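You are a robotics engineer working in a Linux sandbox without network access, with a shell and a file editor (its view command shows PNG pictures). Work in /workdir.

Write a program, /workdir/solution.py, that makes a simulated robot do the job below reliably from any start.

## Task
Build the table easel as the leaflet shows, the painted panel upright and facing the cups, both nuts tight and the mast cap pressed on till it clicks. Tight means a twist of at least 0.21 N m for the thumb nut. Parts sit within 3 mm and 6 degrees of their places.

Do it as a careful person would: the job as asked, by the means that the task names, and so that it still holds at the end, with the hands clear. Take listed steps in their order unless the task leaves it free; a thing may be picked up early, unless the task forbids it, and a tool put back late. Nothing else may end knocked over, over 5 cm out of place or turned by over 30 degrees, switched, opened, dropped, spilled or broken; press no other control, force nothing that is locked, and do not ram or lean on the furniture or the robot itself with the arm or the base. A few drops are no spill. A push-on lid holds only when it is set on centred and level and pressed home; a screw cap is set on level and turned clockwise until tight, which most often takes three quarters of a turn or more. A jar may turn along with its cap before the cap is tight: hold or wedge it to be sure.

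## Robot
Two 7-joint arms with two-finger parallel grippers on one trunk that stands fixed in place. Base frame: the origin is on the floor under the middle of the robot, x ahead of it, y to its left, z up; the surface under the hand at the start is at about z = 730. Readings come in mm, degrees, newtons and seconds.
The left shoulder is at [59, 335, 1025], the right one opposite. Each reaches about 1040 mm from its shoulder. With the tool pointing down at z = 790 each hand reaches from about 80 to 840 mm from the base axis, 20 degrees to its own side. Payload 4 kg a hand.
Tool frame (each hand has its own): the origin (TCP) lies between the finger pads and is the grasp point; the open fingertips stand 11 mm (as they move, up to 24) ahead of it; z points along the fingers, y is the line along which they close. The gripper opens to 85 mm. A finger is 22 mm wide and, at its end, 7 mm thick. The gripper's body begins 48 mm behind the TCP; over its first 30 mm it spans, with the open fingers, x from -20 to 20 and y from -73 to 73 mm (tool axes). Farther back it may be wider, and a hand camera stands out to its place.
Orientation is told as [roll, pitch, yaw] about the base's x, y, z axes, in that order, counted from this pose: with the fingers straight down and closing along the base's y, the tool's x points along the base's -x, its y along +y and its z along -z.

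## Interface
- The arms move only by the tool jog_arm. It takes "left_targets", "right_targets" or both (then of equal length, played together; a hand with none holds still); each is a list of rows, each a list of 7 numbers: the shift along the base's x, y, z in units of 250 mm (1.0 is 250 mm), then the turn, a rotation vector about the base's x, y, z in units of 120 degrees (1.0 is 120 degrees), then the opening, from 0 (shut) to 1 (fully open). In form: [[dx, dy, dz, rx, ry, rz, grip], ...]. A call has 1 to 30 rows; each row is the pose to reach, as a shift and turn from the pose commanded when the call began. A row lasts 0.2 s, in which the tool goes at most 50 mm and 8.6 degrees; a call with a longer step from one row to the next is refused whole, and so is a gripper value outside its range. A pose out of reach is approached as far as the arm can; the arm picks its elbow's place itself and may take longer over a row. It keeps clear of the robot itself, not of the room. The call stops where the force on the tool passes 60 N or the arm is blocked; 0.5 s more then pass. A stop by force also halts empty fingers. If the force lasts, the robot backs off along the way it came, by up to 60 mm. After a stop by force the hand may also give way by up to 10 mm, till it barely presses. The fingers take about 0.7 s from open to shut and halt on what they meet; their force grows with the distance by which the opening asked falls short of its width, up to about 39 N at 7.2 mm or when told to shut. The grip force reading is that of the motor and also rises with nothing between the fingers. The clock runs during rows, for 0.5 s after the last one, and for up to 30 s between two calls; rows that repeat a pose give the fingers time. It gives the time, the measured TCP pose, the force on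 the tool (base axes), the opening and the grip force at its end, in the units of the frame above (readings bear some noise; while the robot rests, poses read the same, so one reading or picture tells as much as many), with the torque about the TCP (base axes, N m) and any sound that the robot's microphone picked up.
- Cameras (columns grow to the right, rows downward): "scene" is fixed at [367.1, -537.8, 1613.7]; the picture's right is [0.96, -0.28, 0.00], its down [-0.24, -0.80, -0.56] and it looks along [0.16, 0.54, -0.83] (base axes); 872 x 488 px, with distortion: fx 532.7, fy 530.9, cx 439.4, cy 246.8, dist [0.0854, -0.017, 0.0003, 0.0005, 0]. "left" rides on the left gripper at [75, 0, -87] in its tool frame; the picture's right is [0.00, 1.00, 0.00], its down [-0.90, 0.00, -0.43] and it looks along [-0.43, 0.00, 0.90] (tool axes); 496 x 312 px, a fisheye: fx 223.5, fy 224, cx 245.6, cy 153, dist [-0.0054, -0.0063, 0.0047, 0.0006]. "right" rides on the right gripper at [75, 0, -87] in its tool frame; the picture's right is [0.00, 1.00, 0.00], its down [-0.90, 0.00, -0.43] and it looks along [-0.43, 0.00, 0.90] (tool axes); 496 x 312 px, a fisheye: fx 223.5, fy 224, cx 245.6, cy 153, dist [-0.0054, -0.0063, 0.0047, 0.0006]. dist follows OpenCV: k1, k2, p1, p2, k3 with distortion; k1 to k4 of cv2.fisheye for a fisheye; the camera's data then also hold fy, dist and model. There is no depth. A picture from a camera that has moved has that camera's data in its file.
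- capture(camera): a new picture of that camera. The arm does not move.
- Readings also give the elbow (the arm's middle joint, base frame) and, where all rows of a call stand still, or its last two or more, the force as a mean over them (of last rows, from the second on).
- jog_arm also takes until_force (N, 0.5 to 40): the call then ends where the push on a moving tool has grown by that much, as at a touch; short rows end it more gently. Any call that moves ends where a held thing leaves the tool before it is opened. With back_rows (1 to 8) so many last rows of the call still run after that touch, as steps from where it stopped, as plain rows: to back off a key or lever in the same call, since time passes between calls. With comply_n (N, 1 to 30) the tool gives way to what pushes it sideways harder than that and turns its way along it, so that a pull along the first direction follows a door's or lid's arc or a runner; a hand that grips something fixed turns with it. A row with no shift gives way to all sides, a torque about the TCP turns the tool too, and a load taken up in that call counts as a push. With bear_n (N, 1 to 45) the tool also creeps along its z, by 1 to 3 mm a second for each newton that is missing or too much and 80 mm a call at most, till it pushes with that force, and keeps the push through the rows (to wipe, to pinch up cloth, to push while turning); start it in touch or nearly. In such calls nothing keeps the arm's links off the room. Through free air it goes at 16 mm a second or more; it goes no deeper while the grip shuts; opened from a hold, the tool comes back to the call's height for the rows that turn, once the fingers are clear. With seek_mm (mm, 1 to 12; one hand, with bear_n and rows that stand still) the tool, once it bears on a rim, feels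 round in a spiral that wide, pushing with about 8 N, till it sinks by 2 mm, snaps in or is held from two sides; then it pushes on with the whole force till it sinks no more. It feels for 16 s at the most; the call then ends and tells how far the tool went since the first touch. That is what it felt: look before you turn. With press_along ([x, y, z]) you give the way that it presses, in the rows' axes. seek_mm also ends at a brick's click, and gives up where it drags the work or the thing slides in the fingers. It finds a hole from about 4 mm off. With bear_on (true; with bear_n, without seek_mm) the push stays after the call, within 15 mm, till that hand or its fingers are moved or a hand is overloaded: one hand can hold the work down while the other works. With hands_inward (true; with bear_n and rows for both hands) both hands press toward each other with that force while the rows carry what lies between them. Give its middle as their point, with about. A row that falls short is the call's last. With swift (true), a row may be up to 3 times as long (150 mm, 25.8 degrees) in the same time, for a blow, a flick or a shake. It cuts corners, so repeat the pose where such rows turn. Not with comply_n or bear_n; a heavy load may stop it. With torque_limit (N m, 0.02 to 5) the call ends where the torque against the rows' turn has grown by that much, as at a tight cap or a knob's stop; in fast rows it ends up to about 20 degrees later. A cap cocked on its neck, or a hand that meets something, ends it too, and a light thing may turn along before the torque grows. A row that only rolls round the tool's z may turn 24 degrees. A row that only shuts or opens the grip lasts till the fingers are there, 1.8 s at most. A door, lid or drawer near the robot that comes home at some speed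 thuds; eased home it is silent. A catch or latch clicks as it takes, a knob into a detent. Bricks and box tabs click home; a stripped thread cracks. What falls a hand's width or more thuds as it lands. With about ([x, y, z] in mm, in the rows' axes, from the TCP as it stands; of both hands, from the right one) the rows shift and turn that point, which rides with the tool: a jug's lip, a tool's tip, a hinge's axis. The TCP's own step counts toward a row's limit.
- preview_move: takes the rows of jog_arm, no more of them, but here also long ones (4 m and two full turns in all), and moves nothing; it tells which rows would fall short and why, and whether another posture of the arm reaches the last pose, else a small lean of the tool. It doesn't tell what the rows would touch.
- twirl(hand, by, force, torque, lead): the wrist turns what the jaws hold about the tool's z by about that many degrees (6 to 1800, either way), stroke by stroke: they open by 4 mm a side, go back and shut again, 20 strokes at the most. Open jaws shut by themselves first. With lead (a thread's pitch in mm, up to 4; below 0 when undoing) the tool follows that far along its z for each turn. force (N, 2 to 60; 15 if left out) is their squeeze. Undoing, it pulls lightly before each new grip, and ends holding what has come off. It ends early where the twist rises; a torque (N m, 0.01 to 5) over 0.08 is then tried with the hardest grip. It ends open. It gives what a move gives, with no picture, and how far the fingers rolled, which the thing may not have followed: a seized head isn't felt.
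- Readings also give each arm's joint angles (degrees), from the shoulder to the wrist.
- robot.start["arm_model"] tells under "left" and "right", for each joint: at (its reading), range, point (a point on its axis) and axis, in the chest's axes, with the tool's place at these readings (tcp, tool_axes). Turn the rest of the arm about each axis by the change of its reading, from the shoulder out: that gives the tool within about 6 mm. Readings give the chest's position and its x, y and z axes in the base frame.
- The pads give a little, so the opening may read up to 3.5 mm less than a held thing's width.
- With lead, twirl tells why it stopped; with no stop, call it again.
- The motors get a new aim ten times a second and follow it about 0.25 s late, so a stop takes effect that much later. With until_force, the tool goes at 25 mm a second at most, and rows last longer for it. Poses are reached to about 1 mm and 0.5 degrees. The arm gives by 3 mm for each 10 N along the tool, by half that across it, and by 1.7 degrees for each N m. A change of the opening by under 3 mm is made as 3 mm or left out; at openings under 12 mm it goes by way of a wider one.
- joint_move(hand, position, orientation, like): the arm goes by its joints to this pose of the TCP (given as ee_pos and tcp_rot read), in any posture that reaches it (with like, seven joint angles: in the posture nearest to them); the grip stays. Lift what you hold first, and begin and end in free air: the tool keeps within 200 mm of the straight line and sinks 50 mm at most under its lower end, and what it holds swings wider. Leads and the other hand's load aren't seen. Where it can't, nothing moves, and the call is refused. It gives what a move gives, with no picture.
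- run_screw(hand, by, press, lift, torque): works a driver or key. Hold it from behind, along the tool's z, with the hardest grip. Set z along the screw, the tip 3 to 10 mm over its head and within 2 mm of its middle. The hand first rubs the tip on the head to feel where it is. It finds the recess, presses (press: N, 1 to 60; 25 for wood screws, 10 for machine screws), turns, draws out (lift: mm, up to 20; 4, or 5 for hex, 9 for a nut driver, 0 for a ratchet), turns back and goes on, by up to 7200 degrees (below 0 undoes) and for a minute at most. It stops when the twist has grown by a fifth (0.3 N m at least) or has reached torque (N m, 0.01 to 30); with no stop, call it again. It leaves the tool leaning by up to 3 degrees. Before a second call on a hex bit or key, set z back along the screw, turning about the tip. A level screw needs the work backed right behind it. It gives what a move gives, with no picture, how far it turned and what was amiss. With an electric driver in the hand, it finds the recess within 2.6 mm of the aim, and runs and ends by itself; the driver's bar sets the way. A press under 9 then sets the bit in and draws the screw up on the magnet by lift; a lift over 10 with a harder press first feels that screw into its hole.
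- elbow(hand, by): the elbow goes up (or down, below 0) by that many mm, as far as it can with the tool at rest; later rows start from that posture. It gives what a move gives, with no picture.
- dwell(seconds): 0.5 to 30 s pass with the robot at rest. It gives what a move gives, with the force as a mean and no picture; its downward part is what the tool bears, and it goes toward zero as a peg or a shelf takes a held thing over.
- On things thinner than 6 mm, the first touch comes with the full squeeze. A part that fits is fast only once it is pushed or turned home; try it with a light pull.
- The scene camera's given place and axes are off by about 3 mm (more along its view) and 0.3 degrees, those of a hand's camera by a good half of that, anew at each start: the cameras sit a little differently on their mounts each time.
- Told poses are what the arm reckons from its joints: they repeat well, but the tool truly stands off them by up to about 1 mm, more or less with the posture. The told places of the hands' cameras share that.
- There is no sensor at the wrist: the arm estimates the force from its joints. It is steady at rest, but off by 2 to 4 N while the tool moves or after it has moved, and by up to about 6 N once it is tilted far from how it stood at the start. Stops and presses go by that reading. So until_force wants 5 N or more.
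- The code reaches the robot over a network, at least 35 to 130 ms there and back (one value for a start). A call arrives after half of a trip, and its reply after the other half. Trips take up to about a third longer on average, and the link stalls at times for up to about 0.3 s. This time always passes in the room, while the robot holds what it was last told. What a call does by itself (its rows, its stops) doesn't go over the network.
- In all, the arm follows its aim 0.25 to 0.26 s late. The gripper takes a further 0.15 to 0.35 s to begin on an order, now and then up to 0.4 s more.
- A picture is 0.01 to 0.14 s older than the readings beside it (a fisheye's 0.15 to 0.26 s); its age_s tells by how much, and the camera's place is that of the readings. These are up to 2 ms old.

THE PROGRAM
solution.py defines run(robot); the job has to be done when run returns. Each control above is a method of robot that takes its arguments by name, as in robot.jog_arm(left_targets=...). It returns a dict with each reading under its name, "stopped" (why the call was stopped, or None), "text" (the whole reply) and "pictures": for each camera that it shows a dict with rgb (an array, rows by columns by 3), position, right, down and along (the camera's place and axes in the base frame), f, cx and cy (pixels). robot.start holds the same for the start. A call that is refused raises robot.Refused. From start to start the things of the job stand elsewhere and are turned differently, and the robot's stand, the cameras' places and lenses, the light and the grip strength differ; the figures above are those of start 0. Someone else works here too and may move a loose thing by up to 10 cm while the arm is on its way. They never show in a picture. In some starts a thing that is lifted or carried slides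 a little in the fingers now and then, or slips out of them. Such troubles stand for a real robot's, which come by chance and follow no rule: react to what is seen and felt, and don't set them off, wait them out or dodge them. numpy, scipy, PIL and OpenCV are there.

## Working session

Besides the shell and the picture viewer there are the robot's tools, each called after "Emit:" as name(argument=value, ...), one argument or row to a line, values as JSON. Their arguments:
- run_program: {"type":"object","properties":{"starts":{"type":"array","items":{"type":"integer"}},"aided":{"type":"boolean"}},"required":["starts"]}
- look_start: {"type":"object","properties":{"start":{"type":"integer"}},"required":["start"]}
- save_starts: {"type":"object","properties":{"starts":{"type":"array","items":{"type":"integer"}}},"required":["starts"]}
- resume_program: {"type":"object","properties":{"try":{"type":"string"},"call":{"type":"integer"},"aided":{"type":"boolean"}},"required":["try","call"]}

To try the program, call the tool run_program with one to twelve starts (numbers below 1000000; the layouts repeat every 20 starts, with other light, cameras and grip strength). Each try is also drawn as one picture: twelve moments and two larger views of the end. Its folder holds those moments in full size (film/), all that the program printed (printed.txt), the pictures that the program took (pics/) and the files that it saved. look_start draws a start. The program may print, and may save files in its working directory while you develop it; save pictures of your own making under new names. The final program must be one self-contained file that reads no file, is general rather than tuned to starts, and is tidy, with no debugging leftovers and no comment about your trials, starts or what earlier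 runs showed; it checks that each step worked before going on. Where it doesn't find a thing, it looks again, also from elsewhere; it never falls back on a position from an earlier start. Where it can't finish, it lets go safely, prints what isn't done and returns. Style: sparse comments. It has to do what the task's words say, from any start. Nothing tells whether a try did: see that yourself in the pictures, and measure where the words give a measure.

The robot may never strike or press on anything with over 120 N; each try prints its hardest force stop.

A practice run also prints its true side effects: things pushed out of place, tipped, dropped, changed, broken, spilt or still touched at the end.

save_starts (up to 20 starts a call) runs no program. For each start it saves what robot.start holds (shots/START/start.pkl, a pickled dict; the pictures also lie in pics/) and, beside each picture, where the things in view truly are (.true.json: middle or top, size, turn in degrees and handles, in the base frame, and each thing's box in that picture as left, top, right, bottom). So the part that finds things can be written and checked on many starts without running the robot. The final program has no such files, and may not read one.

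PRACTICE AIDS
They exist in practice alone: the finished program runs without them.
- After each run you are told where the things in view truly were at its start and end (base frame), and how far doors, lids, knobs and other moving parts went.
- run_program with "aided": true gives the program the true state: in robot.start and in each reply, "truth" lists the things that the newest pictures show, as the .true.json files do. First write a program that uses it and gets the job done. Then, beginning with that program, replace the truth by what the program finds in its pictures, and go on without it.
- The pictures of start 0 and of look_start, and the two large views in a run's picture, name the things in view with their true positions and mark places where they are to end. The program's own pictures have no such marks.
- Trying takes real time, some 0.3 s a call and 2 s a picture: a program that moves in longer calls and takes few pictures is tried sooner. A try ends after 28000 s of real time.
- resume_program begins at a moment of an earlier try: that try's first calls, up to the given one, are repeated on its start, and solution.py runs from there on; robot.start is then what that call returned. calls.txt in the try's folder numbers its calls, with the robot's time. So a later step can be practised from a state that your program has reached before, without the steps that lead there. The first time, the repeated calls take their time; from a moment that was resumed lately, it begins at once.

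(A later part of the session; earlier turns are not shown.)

```bash
cd /workdir && sed -n 268,520p src/i_job.py
```

```text
    def let_go(self, arm, site=None):
        thing, arm.thing = arm.thing, None
        thing.views = []
        self.jaws(arm, arm.plan.gapes[1])
        if site and site.kind == 'peg':
            self.shove(arm, thing, site)
        self.jog({arm: between(arm.aim, withdrawn(arm, arm.aim))})

    def escape(self, arm):
        """Opens the hand and backs it out into free air."""
        room, arm.thing = self.room(arm), None
        self.jaws(arm, arm.plan.gapes[1])
        out = -arm.aim[:3, 2]
        ways = [out, unit(out + Z), Z, unit(Z - X), -X]
        way = next((w for w in ways if room.admits(self.balls(arm), [shifted(arm.aim, w * d) for d in (15, 30, 50)], -1)), out)
        self.feel(arm, arm.within_reach(shifted(arm.aim, way * 50), REACH, 262), 15, 8)

    def set_down(self, arm, final):
        thing = arm.thing
        self.reach(arm, shifted(final, Z * 35) @ inv(arm.hold), [final @ inv(arm.hold)])
        view = self.look(arm)
        self.follow_load(arm, view)
        self.note('stage', [view], [thing])  # dev
        self.bring(arm, shifted(final, Z * 8))
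        self.push(arm, shifted(final, -Z * .5) @ inv(arm.hold), 6, 2)
        thing.T = final
        self.let_go(arm)

    def put_back(self, arm):
        arm.plan.gapes = arm.plan.gapes[::-1]
        self.set_down(arm, arm.source)

    def clutter(self, thing):
        return Solids.join(t.shape.bulk.moved(t.T) for t in self.things if t not in (thing, self.mat))

    def stages(self, thing):
        """Poses on free spots of the mat in which a part may be easier to take, the likelier ones first."""
        spots = place(self.mat.T, grid((-135, 136), (-390, 391), 15, 0.).reshape(-1, 3))
        spots, solids = spots[place(inv(self.base.T), spots)[:, 0] < 0], self.clutter(thing)
        free = np.minimum(solids.distance(spots + Z * 5).min(1), solids.distance(spots + Z * 100).min(1) - 40)
        spots, free = spots[free > 25], free[free > 25]
        spots = spots[np.argsort(np.abs(spots[:, 1]) / 4 + np.abs(spots[:, 0] - 480) / 3 - np.minimum(free, 70) * 3)]
        rests = [usual_rest(thing.kind)]
        if thing.T[2, :3] @ rests[0][2] < .6:
            rests += [LYING] if thing.kind in ROUND else [rot((X if thing.kind == 'clamp' else Y) * s * 90) for s in SIDES]
        hull, options = spread(thing.shape.hull, 60), []
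        for (n, rest), yaw in itertools.product(enumerate(rests), (0, 90, 180, 270)):
            R, chosen = rot(Z * yaw) @ rest, []
            for spot in spots if yaw == 0 or thing.kind not in ROUND or n else ():
                if len(chosen) < 5 and all(norm(spot - p) > 80 for p in chosen):
                    T = pose(spot - R @ thing.shape.middle * [1, 1, 0] - Z * (thing.shape.hull @ R[2]).min(), R)
                    if solids.distance(place(T, hull)).min() > 8:
                        options.append((3 * n + len(chosen), T))
                        chosen.append(spot)
        return [T for _, T in sorted(options, key=lambda option: option[0])]

    def restage(self, thing, track=None):
        """Puts a part down elsewhere, or another way up, so that it can be taken for its place."""
        if thing.kind == 'panel':
            raise Failed('there is no way to take the panel')
        room = self.room(None, thing)
        stages = [T for T in self.stages(thing) if T[2, :3] @ usual_rest(thing.kind)[2] < .9
                  or not track or plan(self.arms, room, Thing(thing.kind, T), track, 12)]
        # A tilted part that cannot be taken square is taken a little askew.
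        up = max(np.vstack([thing.T[:3, :3].T, -thing.T[:3, :3].T]), key=lambda axis: axis[2])
        askew = Thing(thing.kind, turned(thing.T, rotvec(swing(up, Z)) / 2, thing.middle))
        for like, final in itertools.product([thing, askew][:1 + (angle(up, Z) > 8)], stages):
            way = plan(self.arms, room, like, [shifted(final, Z * 35), final], 12)
            if way:
                way.taken = inv(thing.T) @ like.T @ way.taken
                log('restage', thing.kind, describe(way, thing.T, final))  # dev
                self.take(thing, way)
                self.set_down(way.arm, final)
                thing.fallen |= thing.kind == 'peg'
                self.inspect(thing, 1)
                return True
        self.budge(thing, stages)
        thing.fallen = True
        self.recover(thing)
        return True

    def slides(self, thing):
        """Low, straight ways on which a part gets out onto the open mat, as three shifts each, the best first."""
        room, solids, hull, options = self.room(None, thing), self.clutter(thing), place(thing.T, spread(thing.shape.hull, 90)), []
        for length, way in itertools.product((30, 60, 100, 150, 210), [rot(Z * a) @ self.base.T[:3, 0] for a in range(0, 360, 30)]):
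            shift = way * length + Z * (MAT - hull[:, 2].min())
            free = min(solids.distance(hull + shift).min(), solids.distance(hull + shift + Z * 100).min() - 35, 40)
            steps = np.arange(0, length + 1, 5)
            for rise in (3, 14, 30) if free > 15 and ground(hull + shift, [self.mat], .1).min() > MAT - 1 else ():
                if room.admits(np.c_[hull, np.zeros(len(hull))], [pose(Z * rise + way * d) for d in steps], np.minimum(steps / 15 - 2, 1.5)):
                    options.append((length / 10 + rise / 3 - free, [Z * rise, Z * rise + way * length, shift]))
                    break
        return [slide for _, slide in sorted(options, key=lambda option: option[0])]

    def budge(self, thing, stages):
        """Holds a part wherever the fingers fit. One in the open is turned over, one in a tight spot is slid out."""
        room, options = self.room(None, thing), pinches(thing)
        if options and (thing.kind in ROUND or self.clutter(thing).distance(place(thing.T, thing.shape.hull)).min() > 15):
            for final in (shifted(T, Z * 5) for T in stages[:12]):
                way = plan(self.arms, room, thing, [shifted(final, Z * 35), final], 12, options)
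                if way:
                    log('budge lift', thing.kind, describe(way, thing.T, final))  # dev
                    self.take(thing, way)
                    return self.set_down(way.arm, final)
        slides = self.slides(thing)
        found = plan_slide(self.arms, room, thing, slides, options) or plan_slide(self.arms, room, thing, slides, pinches(thing, 2.5))
        if not found:
            raise Failed(f'there is no way to take the {thing.kind}')
        way, path = found
        first = thing.T @ way.taken
        log('budge slide', thing.kind, describe(way, thing.T, thing.T), [T[:3, 3] - first[:3, 3] for T in path])  # dev
        self.seize(thing, way)
        for T in [way.arm.aim @ inv(first) @ T for T in path]:
            self.push(way.arm, T, 9)
        self.let_go(way.arm)

    # ------------------------------------------------------------ putting together

    def bring(self, arm, T, touching=False):
        self.move(arm, T @ inv(arm.hold), touching=touching)

    def sight(self, arm, step, views, jolted=False):
        """Measures the held part and its place, with a new picture and the earlier ones that still hold."""
        views.append(self.look(arm))
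        old, hold = self.site(*step), arm.hold  # dev
        self.follow_load(arm, views[-1], jolted=jolted)
        if not self.follow_easel(views, self.site(*step).guides):
            self.note('no easel', views[-1:], [self.base])  # dev
            raise Misfit
        site = self.site(*step)  # dev
        self.note('sight', views[-1:], [arm.thing] + site.guides, 'hold', offset(arm.hold, hold, np.zeros(3)).round(1), 'site', offset(site.entry, old.entry, np.zeros(3)).round(1))  # dev
        return self.site(*step)

    def approach(self, arm, step):
        """Carries the held part to just before its place, looking past it on the way."""
        site, views = self.site(*step), []
        tool, *then = site.track @ inv(arm.hold)
        past = shifted(tool, X * -55 if step[0] == 'ledge' else (tool[:3, 0] @ site.way * site.way - tool[:3, 0]) * 35)
        clear = self.room(arm).admits(self.balls(arm), [past] + between(past, tool, 10), 3)
        if step[0] in ('peg', 'panel') or not clear or arm.stretch(past) > REACH or not self.travel(arm, past, [tool, *then]):
            self.reach(arm, tool, then)
        if step[0] == 'panel':
            self.watch(arm)
        site = self.sight(arm, step, views)
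        if step[0] == 'panel':
            self.bring(arm, shifted(site.track[1], site.entry[:3, 0] * 2))
            site = self.sight(arm, step, views)
            self.push(arm, shifted(site.before(4), site.entry[:3, 0] * 2) @ inv(arm.hold))
            return site
        self.move(arm, site.track[0] @ inv(arm.hold), site.before(site.lead + 9) @ inv(arm.hold))
        site = self.sight(arm, step, views)
        if site.lead:
            self.feel(arm, site.before(4) @ inv(arm.hold))
        return site

    def insert(self, arm, step):
        """Brings the held part into its place. Where it catches, it is drawn back and tried a little to the side."""
        kind, site = step[0], self.approach(arm, step)
        for attempt, aside in enumerate(SEARCH[:5] if kind in (*CORNERS, 'peg') else SEARCH):
            aside = swing(Z, site.way) @ aside * (1.7 if kind in ('rail', 'washer') else 1)
            if kind == 'peg':
                self.bring(arm, site.before(3, 2 * aside))
                if all(self.probe(arm, site, depth, 2 * aside) for depth in (11, site.depth(site.handed) + 1)):
                    return
            elif kind == 'cup':
                self.bring(arm, site.before(4, aside + site.aside))
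                path = [site.before(-depth, aside + shift) @ inv(arm.hold) for depth, shift in ((2, site.aside), (2, site.past), (4.5, site.past))]
                self.jog({arm: chain([arm.aim, *path], 1.5, 1.5)}, True, until_force=8)
                log('   cup', bool(self.reply['stopped']), 'left %.1f' % site.short(arm.thing), arm.force)  # dev
                if site.short(arm.thing) < 1.5 or self.slide_home(arm, site, aside):
                    return
            elif kind in CORNERS:
                if self.angle_in(arm, step, aside) and self.slide_home(arm, self.site(*step), 0.):
                    return
            else:
                bias = site.entry[:3, 0] * -1.2 * (kind == 'panel')
                self.bring(arm, site.before(3, aside + bias))
                goal = site.before(-3.5, aside + bias) @ inv(arm.hold)
                stopped = self.feel(arm, goal, 7, 1.5)
                if stopped and site.depth(arm.thing.T) < -2:
                    stopped = self.feel(arm, goal, 7, 1.5)
                caught = stopped or site.depth(arm.thing.T) < 1.9
                log('   caught %.1f' % site.depth(arm.thing.T), arm.force) if caught else None  # dev
                if (not caught or site.short(arm.thing) < 5.5) and self.slide_home(arm, site, aside):
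                    return
            self.draw_out(arm, site)
            if kind == 'panel':
                self.retreat(arm, step)
                site = self.approach(arm, step)
            elif attempt % 3 == 1 or kind in (*CORNERS, 'peg', 'upright'):
                site = self.sight(arm, step, [], kind == 'upright')
        raise Misfit

    def slide_home(self, arm, site, aside):
        """Pushes a part on to its seat. Tells whether it is in far enough to be let go."""
        thing, length = arm.thing, site.depth(site.handed)
        for force in (7, 10, 11, 12):
            start = site.depth(thing.T)
            depths = np.r_[np.arange(start + 4, length - 2, 5), length - .5, length + 1]
            self.jog({arm: [site.before(-d, aside) @ inv(arm.hold) for d in depths]}, True, until_force=force)
            off = thing.T[:3, 3] - site.final[:3, 3] + site.way * site.short(thing)  # dev
            log('   home', bool(self.reply['stopped']), 'left %.1f' % site.short(thing), 'off', off.round(1), arm.force, arm.moment)  # dev
            if site.short(thing) < (5.5 if thing.kind == 'cap' else 2.5):
                return True
            if site.depth(thing.T) < 5 or force > 7 and site.depth(thing.T) < start + 3.5:
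                break
            # The force reading is unsteady, so a stop is tried again.
            self.jog({arm: [shifted(arm.aim, -site.way * 1.5)]}, True)
        # A part that only binds in the fingers sinks home by itself.
        return site.depth(thing.T) > (6.5 if thing.kind == 'panel' else min(6, .4 * length))

    def draw_out(self, arm, site):
        depth = max(site.depth(arm.thing.T), 0)
        clear = shifted(site.before(-2 * depth), -site.way * (2 * depth + 2))
        self.jog({arm: chain([arm.aim, clear @ inv(arm.hold), site.before(4) @ inv(arm.hold)], 5, 4)}, True)

    def retreat(self, arm, step):
        """Draws the held part back the way it came."""
        site = self.site(*step)
        for T in site.track[-3::-1]:
            if site.depth(T) < site.depth(arm.thing.T):
                self.feel(arm, T @ inv(arm.hold), 15, 5)

    def yielded(self, site, view, most):
        """How far a peg's hole has given way, by a picture."""
        guide = site.guides[0] if site.guides[0].kind == 'rail' else self.base
        others = [t for t in self.things if t is not guide]
        fits = [Thing(guide.kind, shifted(guide.T, site.way * d)) for d in np.arange(-1, most + 2, 2)]
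        for fit in fits:
            refine(fit, [view], others, (5, 3, 2, 1.5), doubt((1.5, 1.5, .4), (.5, 1.5, 1.), self.base.T[:3, :3], site.entry[:3, 3] - guide.middle))
        best = max(fits, key=lambda fit: np.dot(support(fit, [view], others), (1, -.3)))
        return site.way @ ((best.T @ inv(guide.T) @ site.entry)[:3, 3] - site.entry[:3, 3])

    def probe(self, arm, site, depth, aside):
        """Pushes a peg so far into its hole. The loose easel yields before much is felt, so a picture has to tell if it went."""
        for force in (6, 8, 9):
            before = arm.force  # dev
            stopped = self.feel(arm, site.before(-depth, aside) @ inv(arm.hold), force, 2)
            view = self.look(arm)
            given = self.yielded(site, view, min(depth, 14))
            self.note('probe', [view], [arm.thing, *site.guides], stopped, 'depth %.1f/%.1f yield %.1f' % (site.depth(arm.thing.T), depth, given), arm.force - before)  # dev
            if site.depth(arm.thing.T) - given > depth - (7 if site.guides[0].kind == 'rail' else 4):
                return True
            if not stopped or given > 2:
                break
        return False

    def peck(self, arm, site, tilted):
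        """Sets the tilted ledge down at other and other places along it, till both posts drop into its holes. Gives that shift."""
        top, centre, shift = site.depth(arm.thing.T), 0., site.aside
        for second in (False, True):
            for y in PECKS[second:]:
```

```bash
cd /workdir && sed -n 520,735p src/i_job.py
```

```text
            for y in PECKS[second:]:
                depth, start, shift = site.depth(arm.thing.T) - 2.7, shift, site.aside + site.entry[:3, 1] * (centre + y - 2.5)
                self.jog({arm: [tilted(depth, start)] * 2 + [tilted(depth, shift)]}, True)
                self.feel(arm, tilted(top + 8, shift), 7, 1.5)
                top, sunk = min(top, site.depth(arm.thing.T)), site.depth(arm.thing.T) - top
                log('   peck %.1f %.1f sunk %.1f' % (centre + y, (arm.thing.T[:3, 3] - site.entry[:3, 3]) @ site.entry[:3, 1], sunk), arm.force, arm.moment)  # dev
                if sunk > 3.8:
                    return shift
                # One post is in and now leans along with the ledge.
                if sunk > 1.5 and not second:
                    centre += y
                    break

    def angle_in(self, arm, step, aside):
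        """Dips a corner past the rim, draws it against the walls and straightens the part. Tells whether it is in."""
        site, thing = self.site(*step), arm.thing

        def tool(depth, shift):
            return site.before(-depth, aside + shift) @ inv(arm.hold)

        def tilted(depth, shift):
            return shifted(tool(0, shift), site.way * depth)

        def creep(*poses, **options):
            return self.jog({arm: chain([arm.aim, *poses], 1.5, 2)}, True, **options)

        self.move(arm, tool(-4, site.aside))
        self.move(arm, tool(-2, site.aside))
        self.feel(arm, tilted(6, site.aside), 7 if thing.kind == 'ledge' else 5, .7)
        log('   landed', bool(self.reply['stopped']), '%.1f' % site.depth(thing.T), '%.1f' % site.depth(arm.aim @ arm.hold), arm.force, arm.moment)  # dev
        shift = self.peck(arm, site, tilted) if thing.kind == 'ledge' else site.aside
        if shift is None:
            return False
        past = site.past + site.entry[:3, 1] * (site.entry[:3, 1] @ shift) * (thing.kind == 'ledge')
        arm.hold = inv(arm.at) @ shifted(thing.T, site.way * (DIPS[thing.kind] - site.depth(thing.T)))
        depth = DIPS[thing.kind] * .62
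        creep(tilted(depth, shift), tilted(depth, past))
        log('   drawn %.1f' % site.depth(thing.T), arm.force, arm.moment)  # dev
        if thing.kind == 'ledge':
            creep(*[tool(d, past - site.past * k) for d, k in ((5, 0), (6, 0), (9, .3), (12, .7))], until_force=9)
        else:
            creep(shifted(tool(3.5, past), site.way * (depth - 3)), tool(7, past / 2), until_force=7)
        view = self.look(arm)
        self.follow_load(arm, view, .5 if thing.kind == 'ledge' else 3.)
        ends = [site.depth(shifted(thing.T, thing.T[:3, 1] * s * POST * (thing.kind == 'ledge'))) for s in SIDES]
        self.note('angled', [view], [thing], bool(self.reply['stopped']), np.array(ends), arm.force, arm.moment)  # dev
        if min(ends) > (7 if thing.kind == 'ledge' else 4):
            self.follow_easel([view])
            return True

    def examined(self, thing):
        doubtful = thing.fallen or thing.kind in ('nut', 'cap', 'cup') or not levelled(thing, self.things)
        if doubtful and not thing.checked and thing.kind != 'panel':
            self.inspect(thing, 1 if thing.T[2, 2] > .98 and not thing.fallen else 2)
        thing.checked = True
        return thing

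    def persist(self, action, choose):
        """Repeats an action till it tells that it is done, and finds the chosen part again if it goes astray."""
        for _ in range(8):
            thing = choose()
            try:
                self.unwind()
                if action(self.examined(thing)):
                    return
            except Astray:
                for arm in self.arms:
                    if arm.thing:
                        thing.fallen = True
                        self.escape(arm)
                self.recover(thing)
            except (Blocked, Reversed):
                log('blocked')  # dev
                self.leave()
        raise Failed(f'the {thing.kind} could not be put in place')

    def spare(self, action, *arguments):
        """Carries out a finishing touch, whose failure does not end the job."""
        try:
            self.unwind()
            action(*arguments)
        except Blocked as reason:
            self.faults.append(str(reason))
            self.leave()

    def fit(self, step):
        def choose():
            if step in self.fitted:
                return self.fitted[step]
            if not self.loose(step[0]):
                missing = Thing(step[0], self.mat.T)
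                missing.fallen = True
                self.recover(missing)
            final = self.site(*step).final
            return min(self.loose(step[0]), key=lambda t: norm(t.middle - final[:3, 3]) - 100 * (t.T[:3, 2] @ final[:3, 2]))

        def attempt(thing):
            if step in self.fitted:
                return True
            if thing.kind == 'ledge':
                self.check_pegs()
            track = self.site(*step).track
            way = plan(self.arms, self.room(None, thing), thing, track)
            if not way:
                for arm in self.arms:
                    self.park(arm, np.abs(arm.q - arm.home).max() > .15)
                way = plan(self.arms, self.room(None, thing), thing, track, 120 if thing.kind == 'panel' else 40)
            if not way and thing.kind == 'washer':
                way = plan(self.arms, self.room(None, thing), thing, track, options=pinches(thing))
            if not way:
                self.restage(thing, track)
                return False
            log('plan', step, describe(way, thing.T, track[-1]))  # dev
            self.take(thing, way)
            self.heard = ''
            try:
                self.insert(way.arm, step)
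            except Misfit:
                log('misfit')  # dev
                self.retreat(way.arm, step)
                self.put_back(way.arm)
                self.inspect(thing, 1)
                self.review()
                return False
            self.finish(way.arm, step)
            return step in self.fitted

        self.persist(attempt, choose)
        if step[0] == 'nut':
            self.persist(lambda nut: self.tighten(nut, self.fitted['upright', step[1]]), choose)
            # The last twist turns the whole easel a little.
            with contextlib.suppress(Blocked):
                self.review()
        if step[0] == 'cap' and 'snap' not in self.heard:
            self.persist(self.press, choose)

    def check_pegs(self):
        """Makes sure that the pegs which are to bear the ledge have stayed in."""
        pegs = [self.fitted['peg', side] for side in SIDES]
        view = self.vantage((pegs[0].middle + pegs[1].middle) / 2, 220, side=unit(Z - X) / 2)
        if view and self.follow_easel([view], pegs):
            self.note('pegs', [view], pegs)  # dev
            for side in SIDES:
                if not self.vouch(('peg', side), view):
                    self.fit(('peg', side))

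    def finish(self, arm, step):
        thing, kind = arm.thing, step[0]
        if kind == 'nut':
            self.turn(arm, thing, 90)
        if kind == 'cap' and 'snap' not in self.heard:
            self.feel(arm, shifted(arm.aim, -Z * 7), 10, 1.5)
            log('   pushed', self.site(*step).short(thing), arm.force)  # dev
        try:
            self.let_go(arm, self.site(*step))
        finally:
            thing.T = shifted(self.site(*step).final, -Z * 3 * (kind == 'washer'))
            self.fitted[step] = thing
        view = self.look(arm)
        was = thing.T  # dev
        self.follow_easel([view], [thing])
        self.note('done', [view], [thing], offset(thing.T, was, thing.shape.middle).round(1))  # dev
        if self.vouch(step, view) and kind == 'cup':
            self.check_cup(step, [view])

    def check_cup(self, step, views):
        """A cup that stands on its head, or has stuck aslant on the rim, counts as loose again."""
        cup = self.fitted[step]
        if openness(cup, views) < .9:
            views += filter(None, [self.vantage(cup.middle, 170, side=unit(Z - X * .5))])
        log('   open %.2f' % openness(cup, views))  # dev
        if openness(cup, views) < 0 or step not in self.redone and gap(cup.T, self.site(*step).final)[0] > 2.2:
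            log('   redo', gap(cup.T, self.site(*step).final))  # dev
            self.redone.add(step)
            del self.fitted[step]
            self.inspect(cup, 2)

    def vouch(self, step, view):
        """Whether a fitted part is in its place. If it is not, it is looked for and counts as loose again."""
        thing = self.fitted[step]
        if not self.present(thing, view):
            # A part that turns up nowhere else is merely hard to see.
            with contextlib.suppress(Lost):
                due, thing.fallen = thing.T, True
                self.recover(thing)
                if norm(thing.middle - place(due, thing.shape.middle)) < 4:
                    thing.T = due
                else:
                    del self.fitted[step]
        return step in self.fitted

    def present(self, thing, view):
        """Whether a picture, or one of two more from elsewhere, shows a fitted part in its place."""
        views = [view]
        while merit(thing, views[-1:], self.things) < .25:
            view = len(views) < 3 and self.vantage(thing.middle, 120 + thing.shape.radius, views)
            if not view:
                return len(views) < 2
            views.append(view)
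            self.follow_easel([view], [thing])
            self.note('again', [view], [thing])  # dev
        return True

    def shove(self, arm, peg, site):
        """Pushes a peg that has just been let go home with the shut fingers, and as much farther as the easel yields."""
        room, beyond = Room([peg]), 9 if site.guides[0].kind == 'rail' else 2
        back = next(d for d in np.arange(0, 40, .5) if room.admits(hand_balls(3), [shifted(arm.aim, -site.way * d)], .5))
        touch = shifted(arm.aim, -site.way * back)
        self.move(arm, shifted(touch, -site.way * 6))
        self.jaws(arm, 3)
        self.push(arm, shifted(touch, site.way * (site.way @ (site.final[:3, 3] - peg.T[:3, 3]) + beyond)), 8, 2)
        log('   shoved', back, bool(self.reply['stopped']), gap(touch, arm.at), arm.force)  # dev
        self.move(arm, shifted(arm.aim, -site.way * 10))

    def reseat(self, side):
        """A front peg works loose while the rest is built. A corner of the shut fingers pushes it back from under the ledge."""
```

```bash
cd /workdir && cat src/h_rig.py
```

```text
# ---------------------------------------------------------------- moving and looking

# The table stands in a corner: the arms keep within this distance to the left of the mat's middle.
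WALL = 662.
# From this height a hand may swing about without meeting the easel.
HIGH = 1170.


class Astray(Exception):
    """A thing is not where it was believed to be."""


class Lost(Failed):
    """A thing is nowhere to be seen."""


class Blocked(Failed):
    """An arm was held up on its way."""


class Rig:
    """The robot and what it knows of the table."""

    def __init__(self, robot):
        self.robot = robot
        self.arms = [Arm(robot.start, name) for name in ('left', 'right')]
        self.things, self.fitted, self.views, self.faults = [], {}, [], []
        self.mat = self.base = None
        self.heard, self.redone = '', set()
        self.reply = robot.start  # dev

    def read(self, reply):
        for arm in self.arms:
            arm.read(reply)
            if arm.thing:
                arm.thing.T = arm.at @ arm.hold
        self.heard += str(reply.get('heard') or '')
        self.reply = reply  # dev
        if reply.get('heard'): log('   heard', reply['heard'])  # dev

    def jog(self, paths, touching=False, **options):
        """Plays each arm's poses. Returns why the robot stopped, if it did."""
        count = max(map(len, paths.values())) + 1
        paths = {arm: list(path) + [path[-1]] * (count - len(path)) for arm, path in paths.items()}
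        size = 20 if any(gap(arm.aim, T)[1] > 80 for arm, path in paths.items() for T in path) else 30
        for first in range(0, count, size):
            pieces = {arm: path[first:first + size] for arm, path in paths.items()}
            targets = {f'{arm.name}_targets': rows_for(arm, piece) for arm, piece in pieces.items()}
            reply = self.robot.jog_arm(**targets, **options)
            self.read(reply)
            stopped = reply['stopped'] or ('out of reach' if 'out of reach' in reply['text'] else '')
            if stopped and 'as was asked' not in stopped: log('   STOP', stopped[:150], [l for l in reply['text'].split('\n') if 'reach' in l])  # dev
            for arm, piece in pieces.items():
                if not stopped:
                    arm.aim = piece[-1]
                elif "row's line" in stopped:
                    line = chain([arm.aim, *piece], .2, 1.)
                    arm.aim = min(line, key=lambda T: np.hypot(*gap(T, arm.at)))
                else:
                    arm.aim = arm.at
            if 'left the tool' in stopped:
                if any(arm.thing for arm in paths):
                    raise Astray
                # Shut fingers that come away from a touch are taken to have lost something.
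                here = min(range(first, count)[:size], key=lambda i: sum(np.hypot(*gap(path[i], arm.at)) for arm, path in paths.items()))
                return self.jog({arm: chain([arm.aim, *path[here:]]) for arm, path in paths.items()}, touching, **options)
            if stopped:
                return stopped
        if not touching:
            for arm in paths:
                # The joints stick a little, so the commanded pose is learnt from many readings.
                miss = offset(arm.at, arm.aim, np.zeros(3))
                if norm(miss[:3]) > 1.2 or norm(miss[3:]) > .6: log('   miss', miss)  # dev
                arm.aim = nudged(arm.aim, miss * (.2 if norm(miss[:3]) < 1.5 and norm(miss[3:]) < .8 else 1), arm.aim[:3, 3])
        return ''

    def move(self, arm, *goals, touching=False):
        if self.jog({arm: chain([arm.aim, *goals])}, touching):
            raise Blocked(f'the {arm.name} arm was held up')

    def feel(self, arm, goal, force=7., step=4.):
        """A straight move that ends at a touch. Tells whether it met something."""
        return bool(self.jog({arm: between(arm.aim, goal, step)}, True, until_force=force))

    def push(self, arm, goal, force=7., step=4.):
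        """The same, but the force reading is unsteady, so a stop counts only if it comes again at the same place."""
        stopped = self.feel(arm, goal, force, step)
        for _ in range(3):
            if stopped and gap(arm.at, goal)[0] > .8:
                before, stopped = arm.at, self.feel(arm, goal, force + 1, min(step, 2))
                if gap(arm.at, before)[0] < 1.5:
                    break
        return stopped

    def jaws(self, arm, width):
        arm.grip = width
        self.jog({arm: [arm.aim]}, True)

    def room(self, arm, *without):
        """What an arm has to keep clear of. For no arm in particular, the other one does not count."""
        things = [t for t in self.things if t not in without and not (arm and t is arm.thing)]
        wall = Solids.of([box(1500, (WALL, WALL + 500), (0, 1500), pose(self.mat.middle))])
        return Room(things, [wall] + [a.bulk() for a in self.arms if arm and a is not arm])

    def balls(self, arm):
        if arm.thing:
            return np.vstack([hand_balls(round(arm.opening)), load_balls(arm.thing, arm.hold)])
        return hand_balls(round(max(arm.opening, arm.grip)))

    def travel(self, arm, goal, then=()):
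        """Takes the hand to a pose, around what is in the way, if it can go on from there. Tells whether it went."""
        room, balls = self.room(arm), self.balls(arm)
        path, q = arm.route(arm.q, arm.aim, goal, balls, room, then)
        for y, yaw in itertools.product((200, 420), (60, 200)):
            if path is None:
                middle = pose([460, y * arm.side, 1100], rot(Z * yaw * arm.side) @ DOWN)
                first, q = arm.route(arm.q, arm.aim, middle, balls, room)
                more, q = arm.route(q, middle, goal, balls, room, then) if first else (None, None)
                path = more and first + more
        if path is None:
            return False
        q = arm.follow(arm.q, path)[-1]  # dev
        began = self.reply['t']  # dev
        arm.trail = [arm.aim, *path]
        stopped = self.jog({arm: path})
        log('   travel', arm.name, len(path), '%.1fs' % (self.reply['t'] - began), np.degrees(q).round(), np.degrees(arm.q).round(), stopped or 'every row is in reach')  # dev
        if stopped and stopped != 'out of reach':
            raise Blocked(f'the {arm.name} arm was held up')
        return not stopped and self.reaches(arm, then)

    def reaches(self, arm, poses):
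        """The arm picks its elbow's place itself, so only the robot can tell for sure whether it gets on from here."""
        if not len(poses):
            return True
        reply = self.robot.preview_move(**{f'{arm.name}_targets': rows_for(arm, poses)})
        if 'every row is in reach' not in reply['text']: log('   PREVIEW', np.degrees(arm.q).round(), len(poses), reply['text'][:200])  # dev
        return 'fall short' not in reply['text']

    def rise(self, arm):
        """Takes a hand up to where its joints can be unwound without sweeping over anything."""
        def above(T, R=LEVEL):
            return arm.within_reach(pose([*T[:2, 3], max(T[2, 3], HIGH)], R @ T[:3, :3]))

        def follow(*way):
            clear = self.room(arm).admits(self.balls(arm), chain([arm.aim, *way], 16, 4), -1)
            if clear:
                self.jog({arm: chain([arm.aim, *way])})
            return clear

        for attempt in range(5):
            if not any(self.travel(arm, above(arm.aim, R)) for R in (swing(arm.aim[:3, 2], -Z), LEVEL)) and not follow(above(arm.aim)):
                self.push(arm, withdrawn(arm, arm.aim), 12, 5)
                if not follow(above(arm.aim)):
                    self.push(arm, above(arm.aim), 12, 5)
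            log('   risen', attempt, arm.aim[:3, 3].round(), np.degrees(arm.q).round())  # dev
            if arm.aim[2, 3] > HIGH - 50:
                return
            # The arm is in its own way: it rolls off the wrist's stop or goes back the way it came, and lifts its elbow.
            if attempt % 2 or not follow(turned(arm.aim, arm.forward(arm.q)[2][6] * -40 * np.sign(arm.q[6]))):
                here = min(range(len(arm.trail)), key=lambda i: np.hypot(*gap(arm.trail[i], arm.aim)))
                follow(*arm.trail[here::-1])
            with contextlib.suppress(self.robot.Refused):
                self.read(self.robot.elbow(hand=arm.name, by=200))
        raise Blocked(f'the {arm.name} arm could not be raised')

    def park(self, arm, afresh=False):
        if gap(arm.aim, arm.rest)[0] > 20 and not self.travel(arm, arm.rest):
            self.rise(arm)
        if afresh or gap(arm.aim, arm.rest)[0] > 20 or not arm.at_ease(arm.q):
            began, q = self.reply['t'], arm.q  # dev
            angles = Rotation.from_matrix(arm.rest[:3, :3] @ DOWN).as_euler('xyz', degrees=True)
            for _ in range(3):
                with contextlib.suppress(self.robot.Refused):
                    self.read(self.robot.joint_move(hand=arm.name, position=arm.rest[:3, 3].tolist(), orientation=angles.tolist(),
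                                                    like=np.degrees(arm.home).tolist()))
                    arm.aim = arm.rest if gap(arm.at, arm.rest)[0] < 3 else arm.at
                    break
            if gap(arm.aim, arm.rest)[0] > 20:
                raise Blocked(f'the {arm.name} arm could not be taken aside')
            log('   unwound', arm.name, np.degrees(q).round(), np.degrees(arm.q).round(), '%.1fs' % (self.reply['t'] - began), gap(arm.at, arm.aim))  # dev

    def reach(self, arm, goal, then=()):
        if not self.travel(arm, goal, then):
            self.park(arm, True)
            self.jaws(arm, arm.grip)
            if not self.travel(arm, goal, then) and not self.travel(arm, goal):
                raise Blocked(f'the {arm.name} arm found no way')

    def unwind(self):
        """Rests an arm whose elbow or wrist has drifted into an awkward posture."""
        for arm in self.arms:
            if not arm.at_ease(arm.route(arm.q, arm.aim, arm.rest, self.balls(arm), self.room(arm))[1]):
                self.park(arm)

    def other(self, arm):
        return self.arms[arm is self.arms[0]]

    def use(self, arm):
        if not self.other(arm).thing:
            self.park(self.other(arm))

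    def look(self, arm):
        reply = self.robot.capture(camera=arm.name)
        picture = reply['pictures'][arm.name]
        # The hand's pose and the camera's are two noisy readings of the same thing.
        arm.lenses.append(inv(arm.at) @ camera_pose(picture))
        lens = squared(np.mean(arm.lenses, 0))
        arm.at = squared((arm.at + camera_pose(picture) @ inv(lens)) / 2)
        if arm.thing:
            arm.thing.T = arm.at @ arm.hold
        view = View(picture, arm.at, arm.opening, arm.mount)
        view.told = arm.at @ lens
        view.number = self.shots = getattr(self, 'shots', -1) + 1  # dev
        view.truth = reply.get('truth')  # dev
        view.before = dict(things=[(t.kind, t.T) for t in self.things], fitted={k: self.things.index(t) for k, t in self.fitted.items() if t in self.things}, hand=arm.name, held=arm.thing and self.things.index(arm.thing), seat=arm.seat, width=arm.plan and arm.plan.grip.width)  # dev
        self.views.append(view)
        return view

    def vantage(self, target, distance, unlike=(), side=np.zeros(3)):
        """Takes a picture of a point from a clear spot toward a side, unlike the given views. None if there is no such spot."""
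        leans = [np.zeros(3)] + [n * a for a in (20, 40, 55) for n in circle(10)]
        turns = [rot(lean) @ rot(Z * yaw) @ DOWN for lean in leans for yaw in range(0, 360, 30)]
        sight = rot(Y * -12) @ Z
        tools = np.array([pose(target - R @ (EYE + sight * distance), R) for R in turns])
        eyes = target - tools[:, :3, :3] @ sight * distance
        alike = sum(20 * ramp(unit(eyes - target) @ unit(v.T[:3, 3] - target), .75, .97) for v in unlike)
        alike -= 60 * unit(eyes - target) @ side
        others = [t for t in self.things if not t.shape.solids.distance(place(inv(t.T), [target])).min() < 8]
        points, spots = target + np.vstack([circle(6) * 15, Z * 5]), []
        for thing in (t for t in others if t.kind != 'mat'):
            points = points[thing.shape.solids.distance(place(inv(thing.T), points)).min(1) > 2]
        for arm in (a for a in self.arms if not a.thing):
            away = np.array([np.dot(gap(arm.aim, T), (.01, .04)) for T in tools])
            spots += [(cost, arm, T, eye) for cost, T, eye in zip(strain(arm, tools) + away + alike, tools, eyes) if cost < np.inf]
        tries, rooms = 12, {arm: self.room(arm if self.other(arm).thing else None) for arm in self.arms}
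        for _, arm, tool, eye in sorted(spots, key=lambda s: s[0]):
            if not any(t.shape.hides(place(inv(t.T), eye), place(inv(t.T), points)).sum() > 1 for t in others if t.kind != 'mat'):
                if rooms[arm].admits(self.balls(arm), [tool], 25):
                    self.use(arm)
                    if self.travel(arm, tool):
                        return self.look(arm)
                    tries -= 1
                    if not tries:
                        break

    # ------------------------------------------------------------ taking stock

    def find_mat(self):
        self.views = [View(self.robot.start['pictures'][a.name], a.at, a.opening, a.mount) for a in self.arms]
        for x in (400, 500, None):
            self.mat = landmark(Chart(self.views, (150, 950), (-650, 750), [], 5.), 'mat', [], np.arange(-8, 9, 2.))
            if self.mat:
                self.things.append(self.mat)
                return
            if x:
                self.jog({a: between(a.aim, pose([x, 230 * a.side, 1120], DOWN)) for a in self.arms})
                for arm in self.arms:
                    self.look(arm)
        raise Failed('the mat was not found')

    def chart(self, views, cell=3., back=330, others=None):
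        x, y = self.mat.middle[:2]
        return Chart(views, (x - 270, x + back), (y - 550, y + 570), others or self.things, cell)

    def tune(self):
        calibrate(self.things, self.views, [FLAT if t.kind in LANDMARKS else doubt(3., .5) for t in self.things], (5, 3, 2, 1.5))

    def survey(self):
        self.find_mat()
        for arm in self.arms:
            arm.mount.patch = place(self.mat.T, grid((-160, 160), (-425, 425), 14, 0.).reshape(-1, 3))
        for x, height, pitch, y in [(-100, 255, 15, y) for y in (0, 160, 320)] + [(0, 270, -5, y) for y in (320, 160, 0)]:
            R = rot(Y * pitch) @ DOWN
            tools = [pose(place(self.mat.T, [x, y + first, height]) - R @ EYE, R) for first in (75, -405)]
            self.jog({arm: between(arm.aim, arm.within_reach(T)) for arm, T in zip(self.arms, tools)})
            for arm in self.arms:
                self.look(arm)
        self.tune()
        self.base = landmark(self.chart(self.views, 5.), 'base', self.things, np.arange(-45, 46, 3.))
        if not self.base:
            raise Failed('the base was not found')
        self.things.append(self.base)
        chart = self.chart(self.views, 4., 450)
        self.things += filter(None, [landmark(chart, 'leaflet', self.things, np.arange(-40, 41, 2.))])
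        self.things += search(chart, 'panel', 1, self.things)
        self.tune()
        self.take_stock()
        self.things += search(self.chart(self.views), 'block', 1, self.things)
        self.tune()
        for fallen in (False, True):
            for spots in ([(200, -300), (200, 0), (200, 300)], [(-80, -460), (-200, 0), (-80, 480)]):
                if self.missing():
                    for x, y in spots:
                        self.vantage(place(self.mat.T, [x, y, 0]), 250, self.views[-6:] if fallen else ())
                    self.take_stock(fallen)
        for thing in list(self.things):
            self.things += fixtures(thing, self.mat)

    def missing(self):
        counts = {kind: n - sum(t.kind == kind for t in self.things) for kind, n in KIT.items()}
        return {kind: n for kind, n in counts.items() if n > 0}

    def take_stock(self, fallen=False):
        for again in (True, False):
            chart = self.chart(self.views)
            for kind, count in self.missing().items():
                self.things += search(chart, kind, count, self.things, fallen)
            if not (again and [hint for hint in chart.hints[:3] if self.vantage(hint, 230)]):
                break

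    def inspect(self, thing, count):
        """Fits a thing's pose to new close pictures from several sides, and to one more if it fits them poorly."""
        views, earlier, others = [], best_views(thing, thing.views, self.things, 2), [t for t in self.things if t is not thing]
        for more in (count, 1):
            for view in filter(None, (self.vantage(thing.middle, 130 + thing.shape.radius, views) for _ in range(more))):
                views.append(view)
                seen = Thing(thing.kind, thing.T)
                refine(seen, [view], others, (6, 4, 3, 2), doubt(3., 3.))
                if merit(seen, [view], others) < .2:
                    self.note('gone', [view], [thing])  # dev
                    raise Astray
            thing.views = views + earlier
            polish(thing, thing.views, self.things, thing.fallen)
            self.note('inspect', views, [thing])  # dev
            if not views or merit(thing, views, others) > .55:
                break
        for end in sorted(np.outer(SIDES, thing.T[:3, 2]), key=lambda axis: axis @ (X - 2 * Z)) if thing.kind == 'cup' else ():
            if openness(thing, views) < .6:
                views += filter(None, [self.vantage(thing.middle + end * 10, 160, side=unit(end + Z * .5))])
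                polish(thing, views or earlier, self.things, thing.fallen)
                self.note('inspect', views, [thing], 'open %.2f' % openness(thing, views))  # dev

    def recover(self, thing):
        """Finds a thing again that has been moved or has fallen."""
        others = [t for t in self.things if t is not thing]
        # One that has not fallen may still stand about where it stood.
        self.things = others + [Thing(thing.kind, thing.T)] * bool(not thing.fallen or thing.kind == 'panel' and thing.T[2, 3] < MAT + 50)
        last = thing.middle * [1, 1, 0] + Z * MAT if thing.fallen else thing.middle
        everywhere = [place(self.mat.T, [x, y, 0]) for x, y in ((-120, 300), (150, 350), (150, 0), (150, -350), (-120, -300), (-150, 0))]
        views, hints = [], []
        try:
            for spots in ([last, last], [last], sorted(everywhere, key=lambda p: norm(p - last))[:3], everywhere):
                for spot in hints + spots:
                    views += filter(None, [self.vantage(spot, 260, views[-2:])])
                if not views:
                    continue
                xs, ys = last[:2, None] + [-220, 220]
                chart = Chart(views, xs, ys, others) if len(spots) < 3 else self.chart(views, others=others)
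                found, hints = search(chart, thing.kind, 1, others, thing.fallen), chart.hints[:1]
                if not found and thing.fallen and len(views) > 2 and thing.kind != 'panel':
                    found = rummage(views, thing.kind, xs, ys, others)
                if found:
                    thing.T, thing.views, thing.checked = found[0].T, views, False
                    self.note('recover', views, [thing])  # dev
                    return
        finally:
            self.things = others + [thing]
        raise Lost(f'the {thing.kind} was not found')

    def note(self, tag, views, things, *more):  # dev
        import pickle  # dev
        said = []  # dev
        for t in things:  # dev
            truth = [q for v in views for q in (getattr(v, 'truth', None) or []) if t.kind in q['name'] and not (t.kind in ('mast', 'panel') and q['name'].endswith(('cap', 'clamp')))]  # dev
            near = min(truth, key=lambda q: norm(t.middle - q['centre'])) if truth else None  # dev
            said.append('%s m%.2f' % (t.kind, merit(t, views[-1:], self.things)) + (' e%s t%d/%d' % ((t.middle - near['centre']).round(1), round(angle(t.T[:3, 2], Z)), near['tilt']) if near else ''))  # dev
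        log('%.0f' % self.reply['t'], tag, '#%s' % [getattr(v, 'number', -1) for v in views], *said, *more)  # dev
        with open('notes.pkl', 'ab') as f:  # dev
            for v in views: pickle.dump(dict(tag=tag, n=getattr(v, 'number', -1), png=cv2.imencode('.png', v.rgb)[1], cam=(v.focal, v.centre, v.bend, v.told, v.mount.error, v.grey), tool=v.tool, width=v.width, truth=getattr(v, 'truth', None), before=getattr(v, 'before', None), things=[(t.kind, t.T, t in things) for t in self.things]), f)  # dev


def rows_for(arm, poses):
    rows, last = [], np.zeros(3)
    for T in poses:
        turn = rotvec(T[:3, :3] @ arm.aim[:3, :3].T)
        last = min(turn, turn - 360 * unit(turn), key=lambda r: norm(r - last))
        rows.append(np.r_[(T[:3, 3] - arm.aim[:3, 3]) / 250, last / 120, arm.grip / 85].tolist())
    return rows


def fixtures(thing, mat):
    """The holders in which the kit's small parts and the panel come."""
    floor = thing.T[:3, 3] * [1, 1, 0] + Z * MAT
    if thing.kind == 'washer' and thing.T[2, 3] > MAT + 4:
        return [Thing('bar', pose(floor, mat.T[:3, :3]))]
    if thing.kind == 'peg':
        along = unit(thing.T[:3, 2] * [1, 1, 0])
        return [Thing('cradle', pose(floor + along * 18, swing(X, along)))]
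    if thing.kind == 'panel':
        return [Thing('feet', pose(floor, swing(Y, thing.T[:3, 1] * [1, 1, 0])))]
    return []
```

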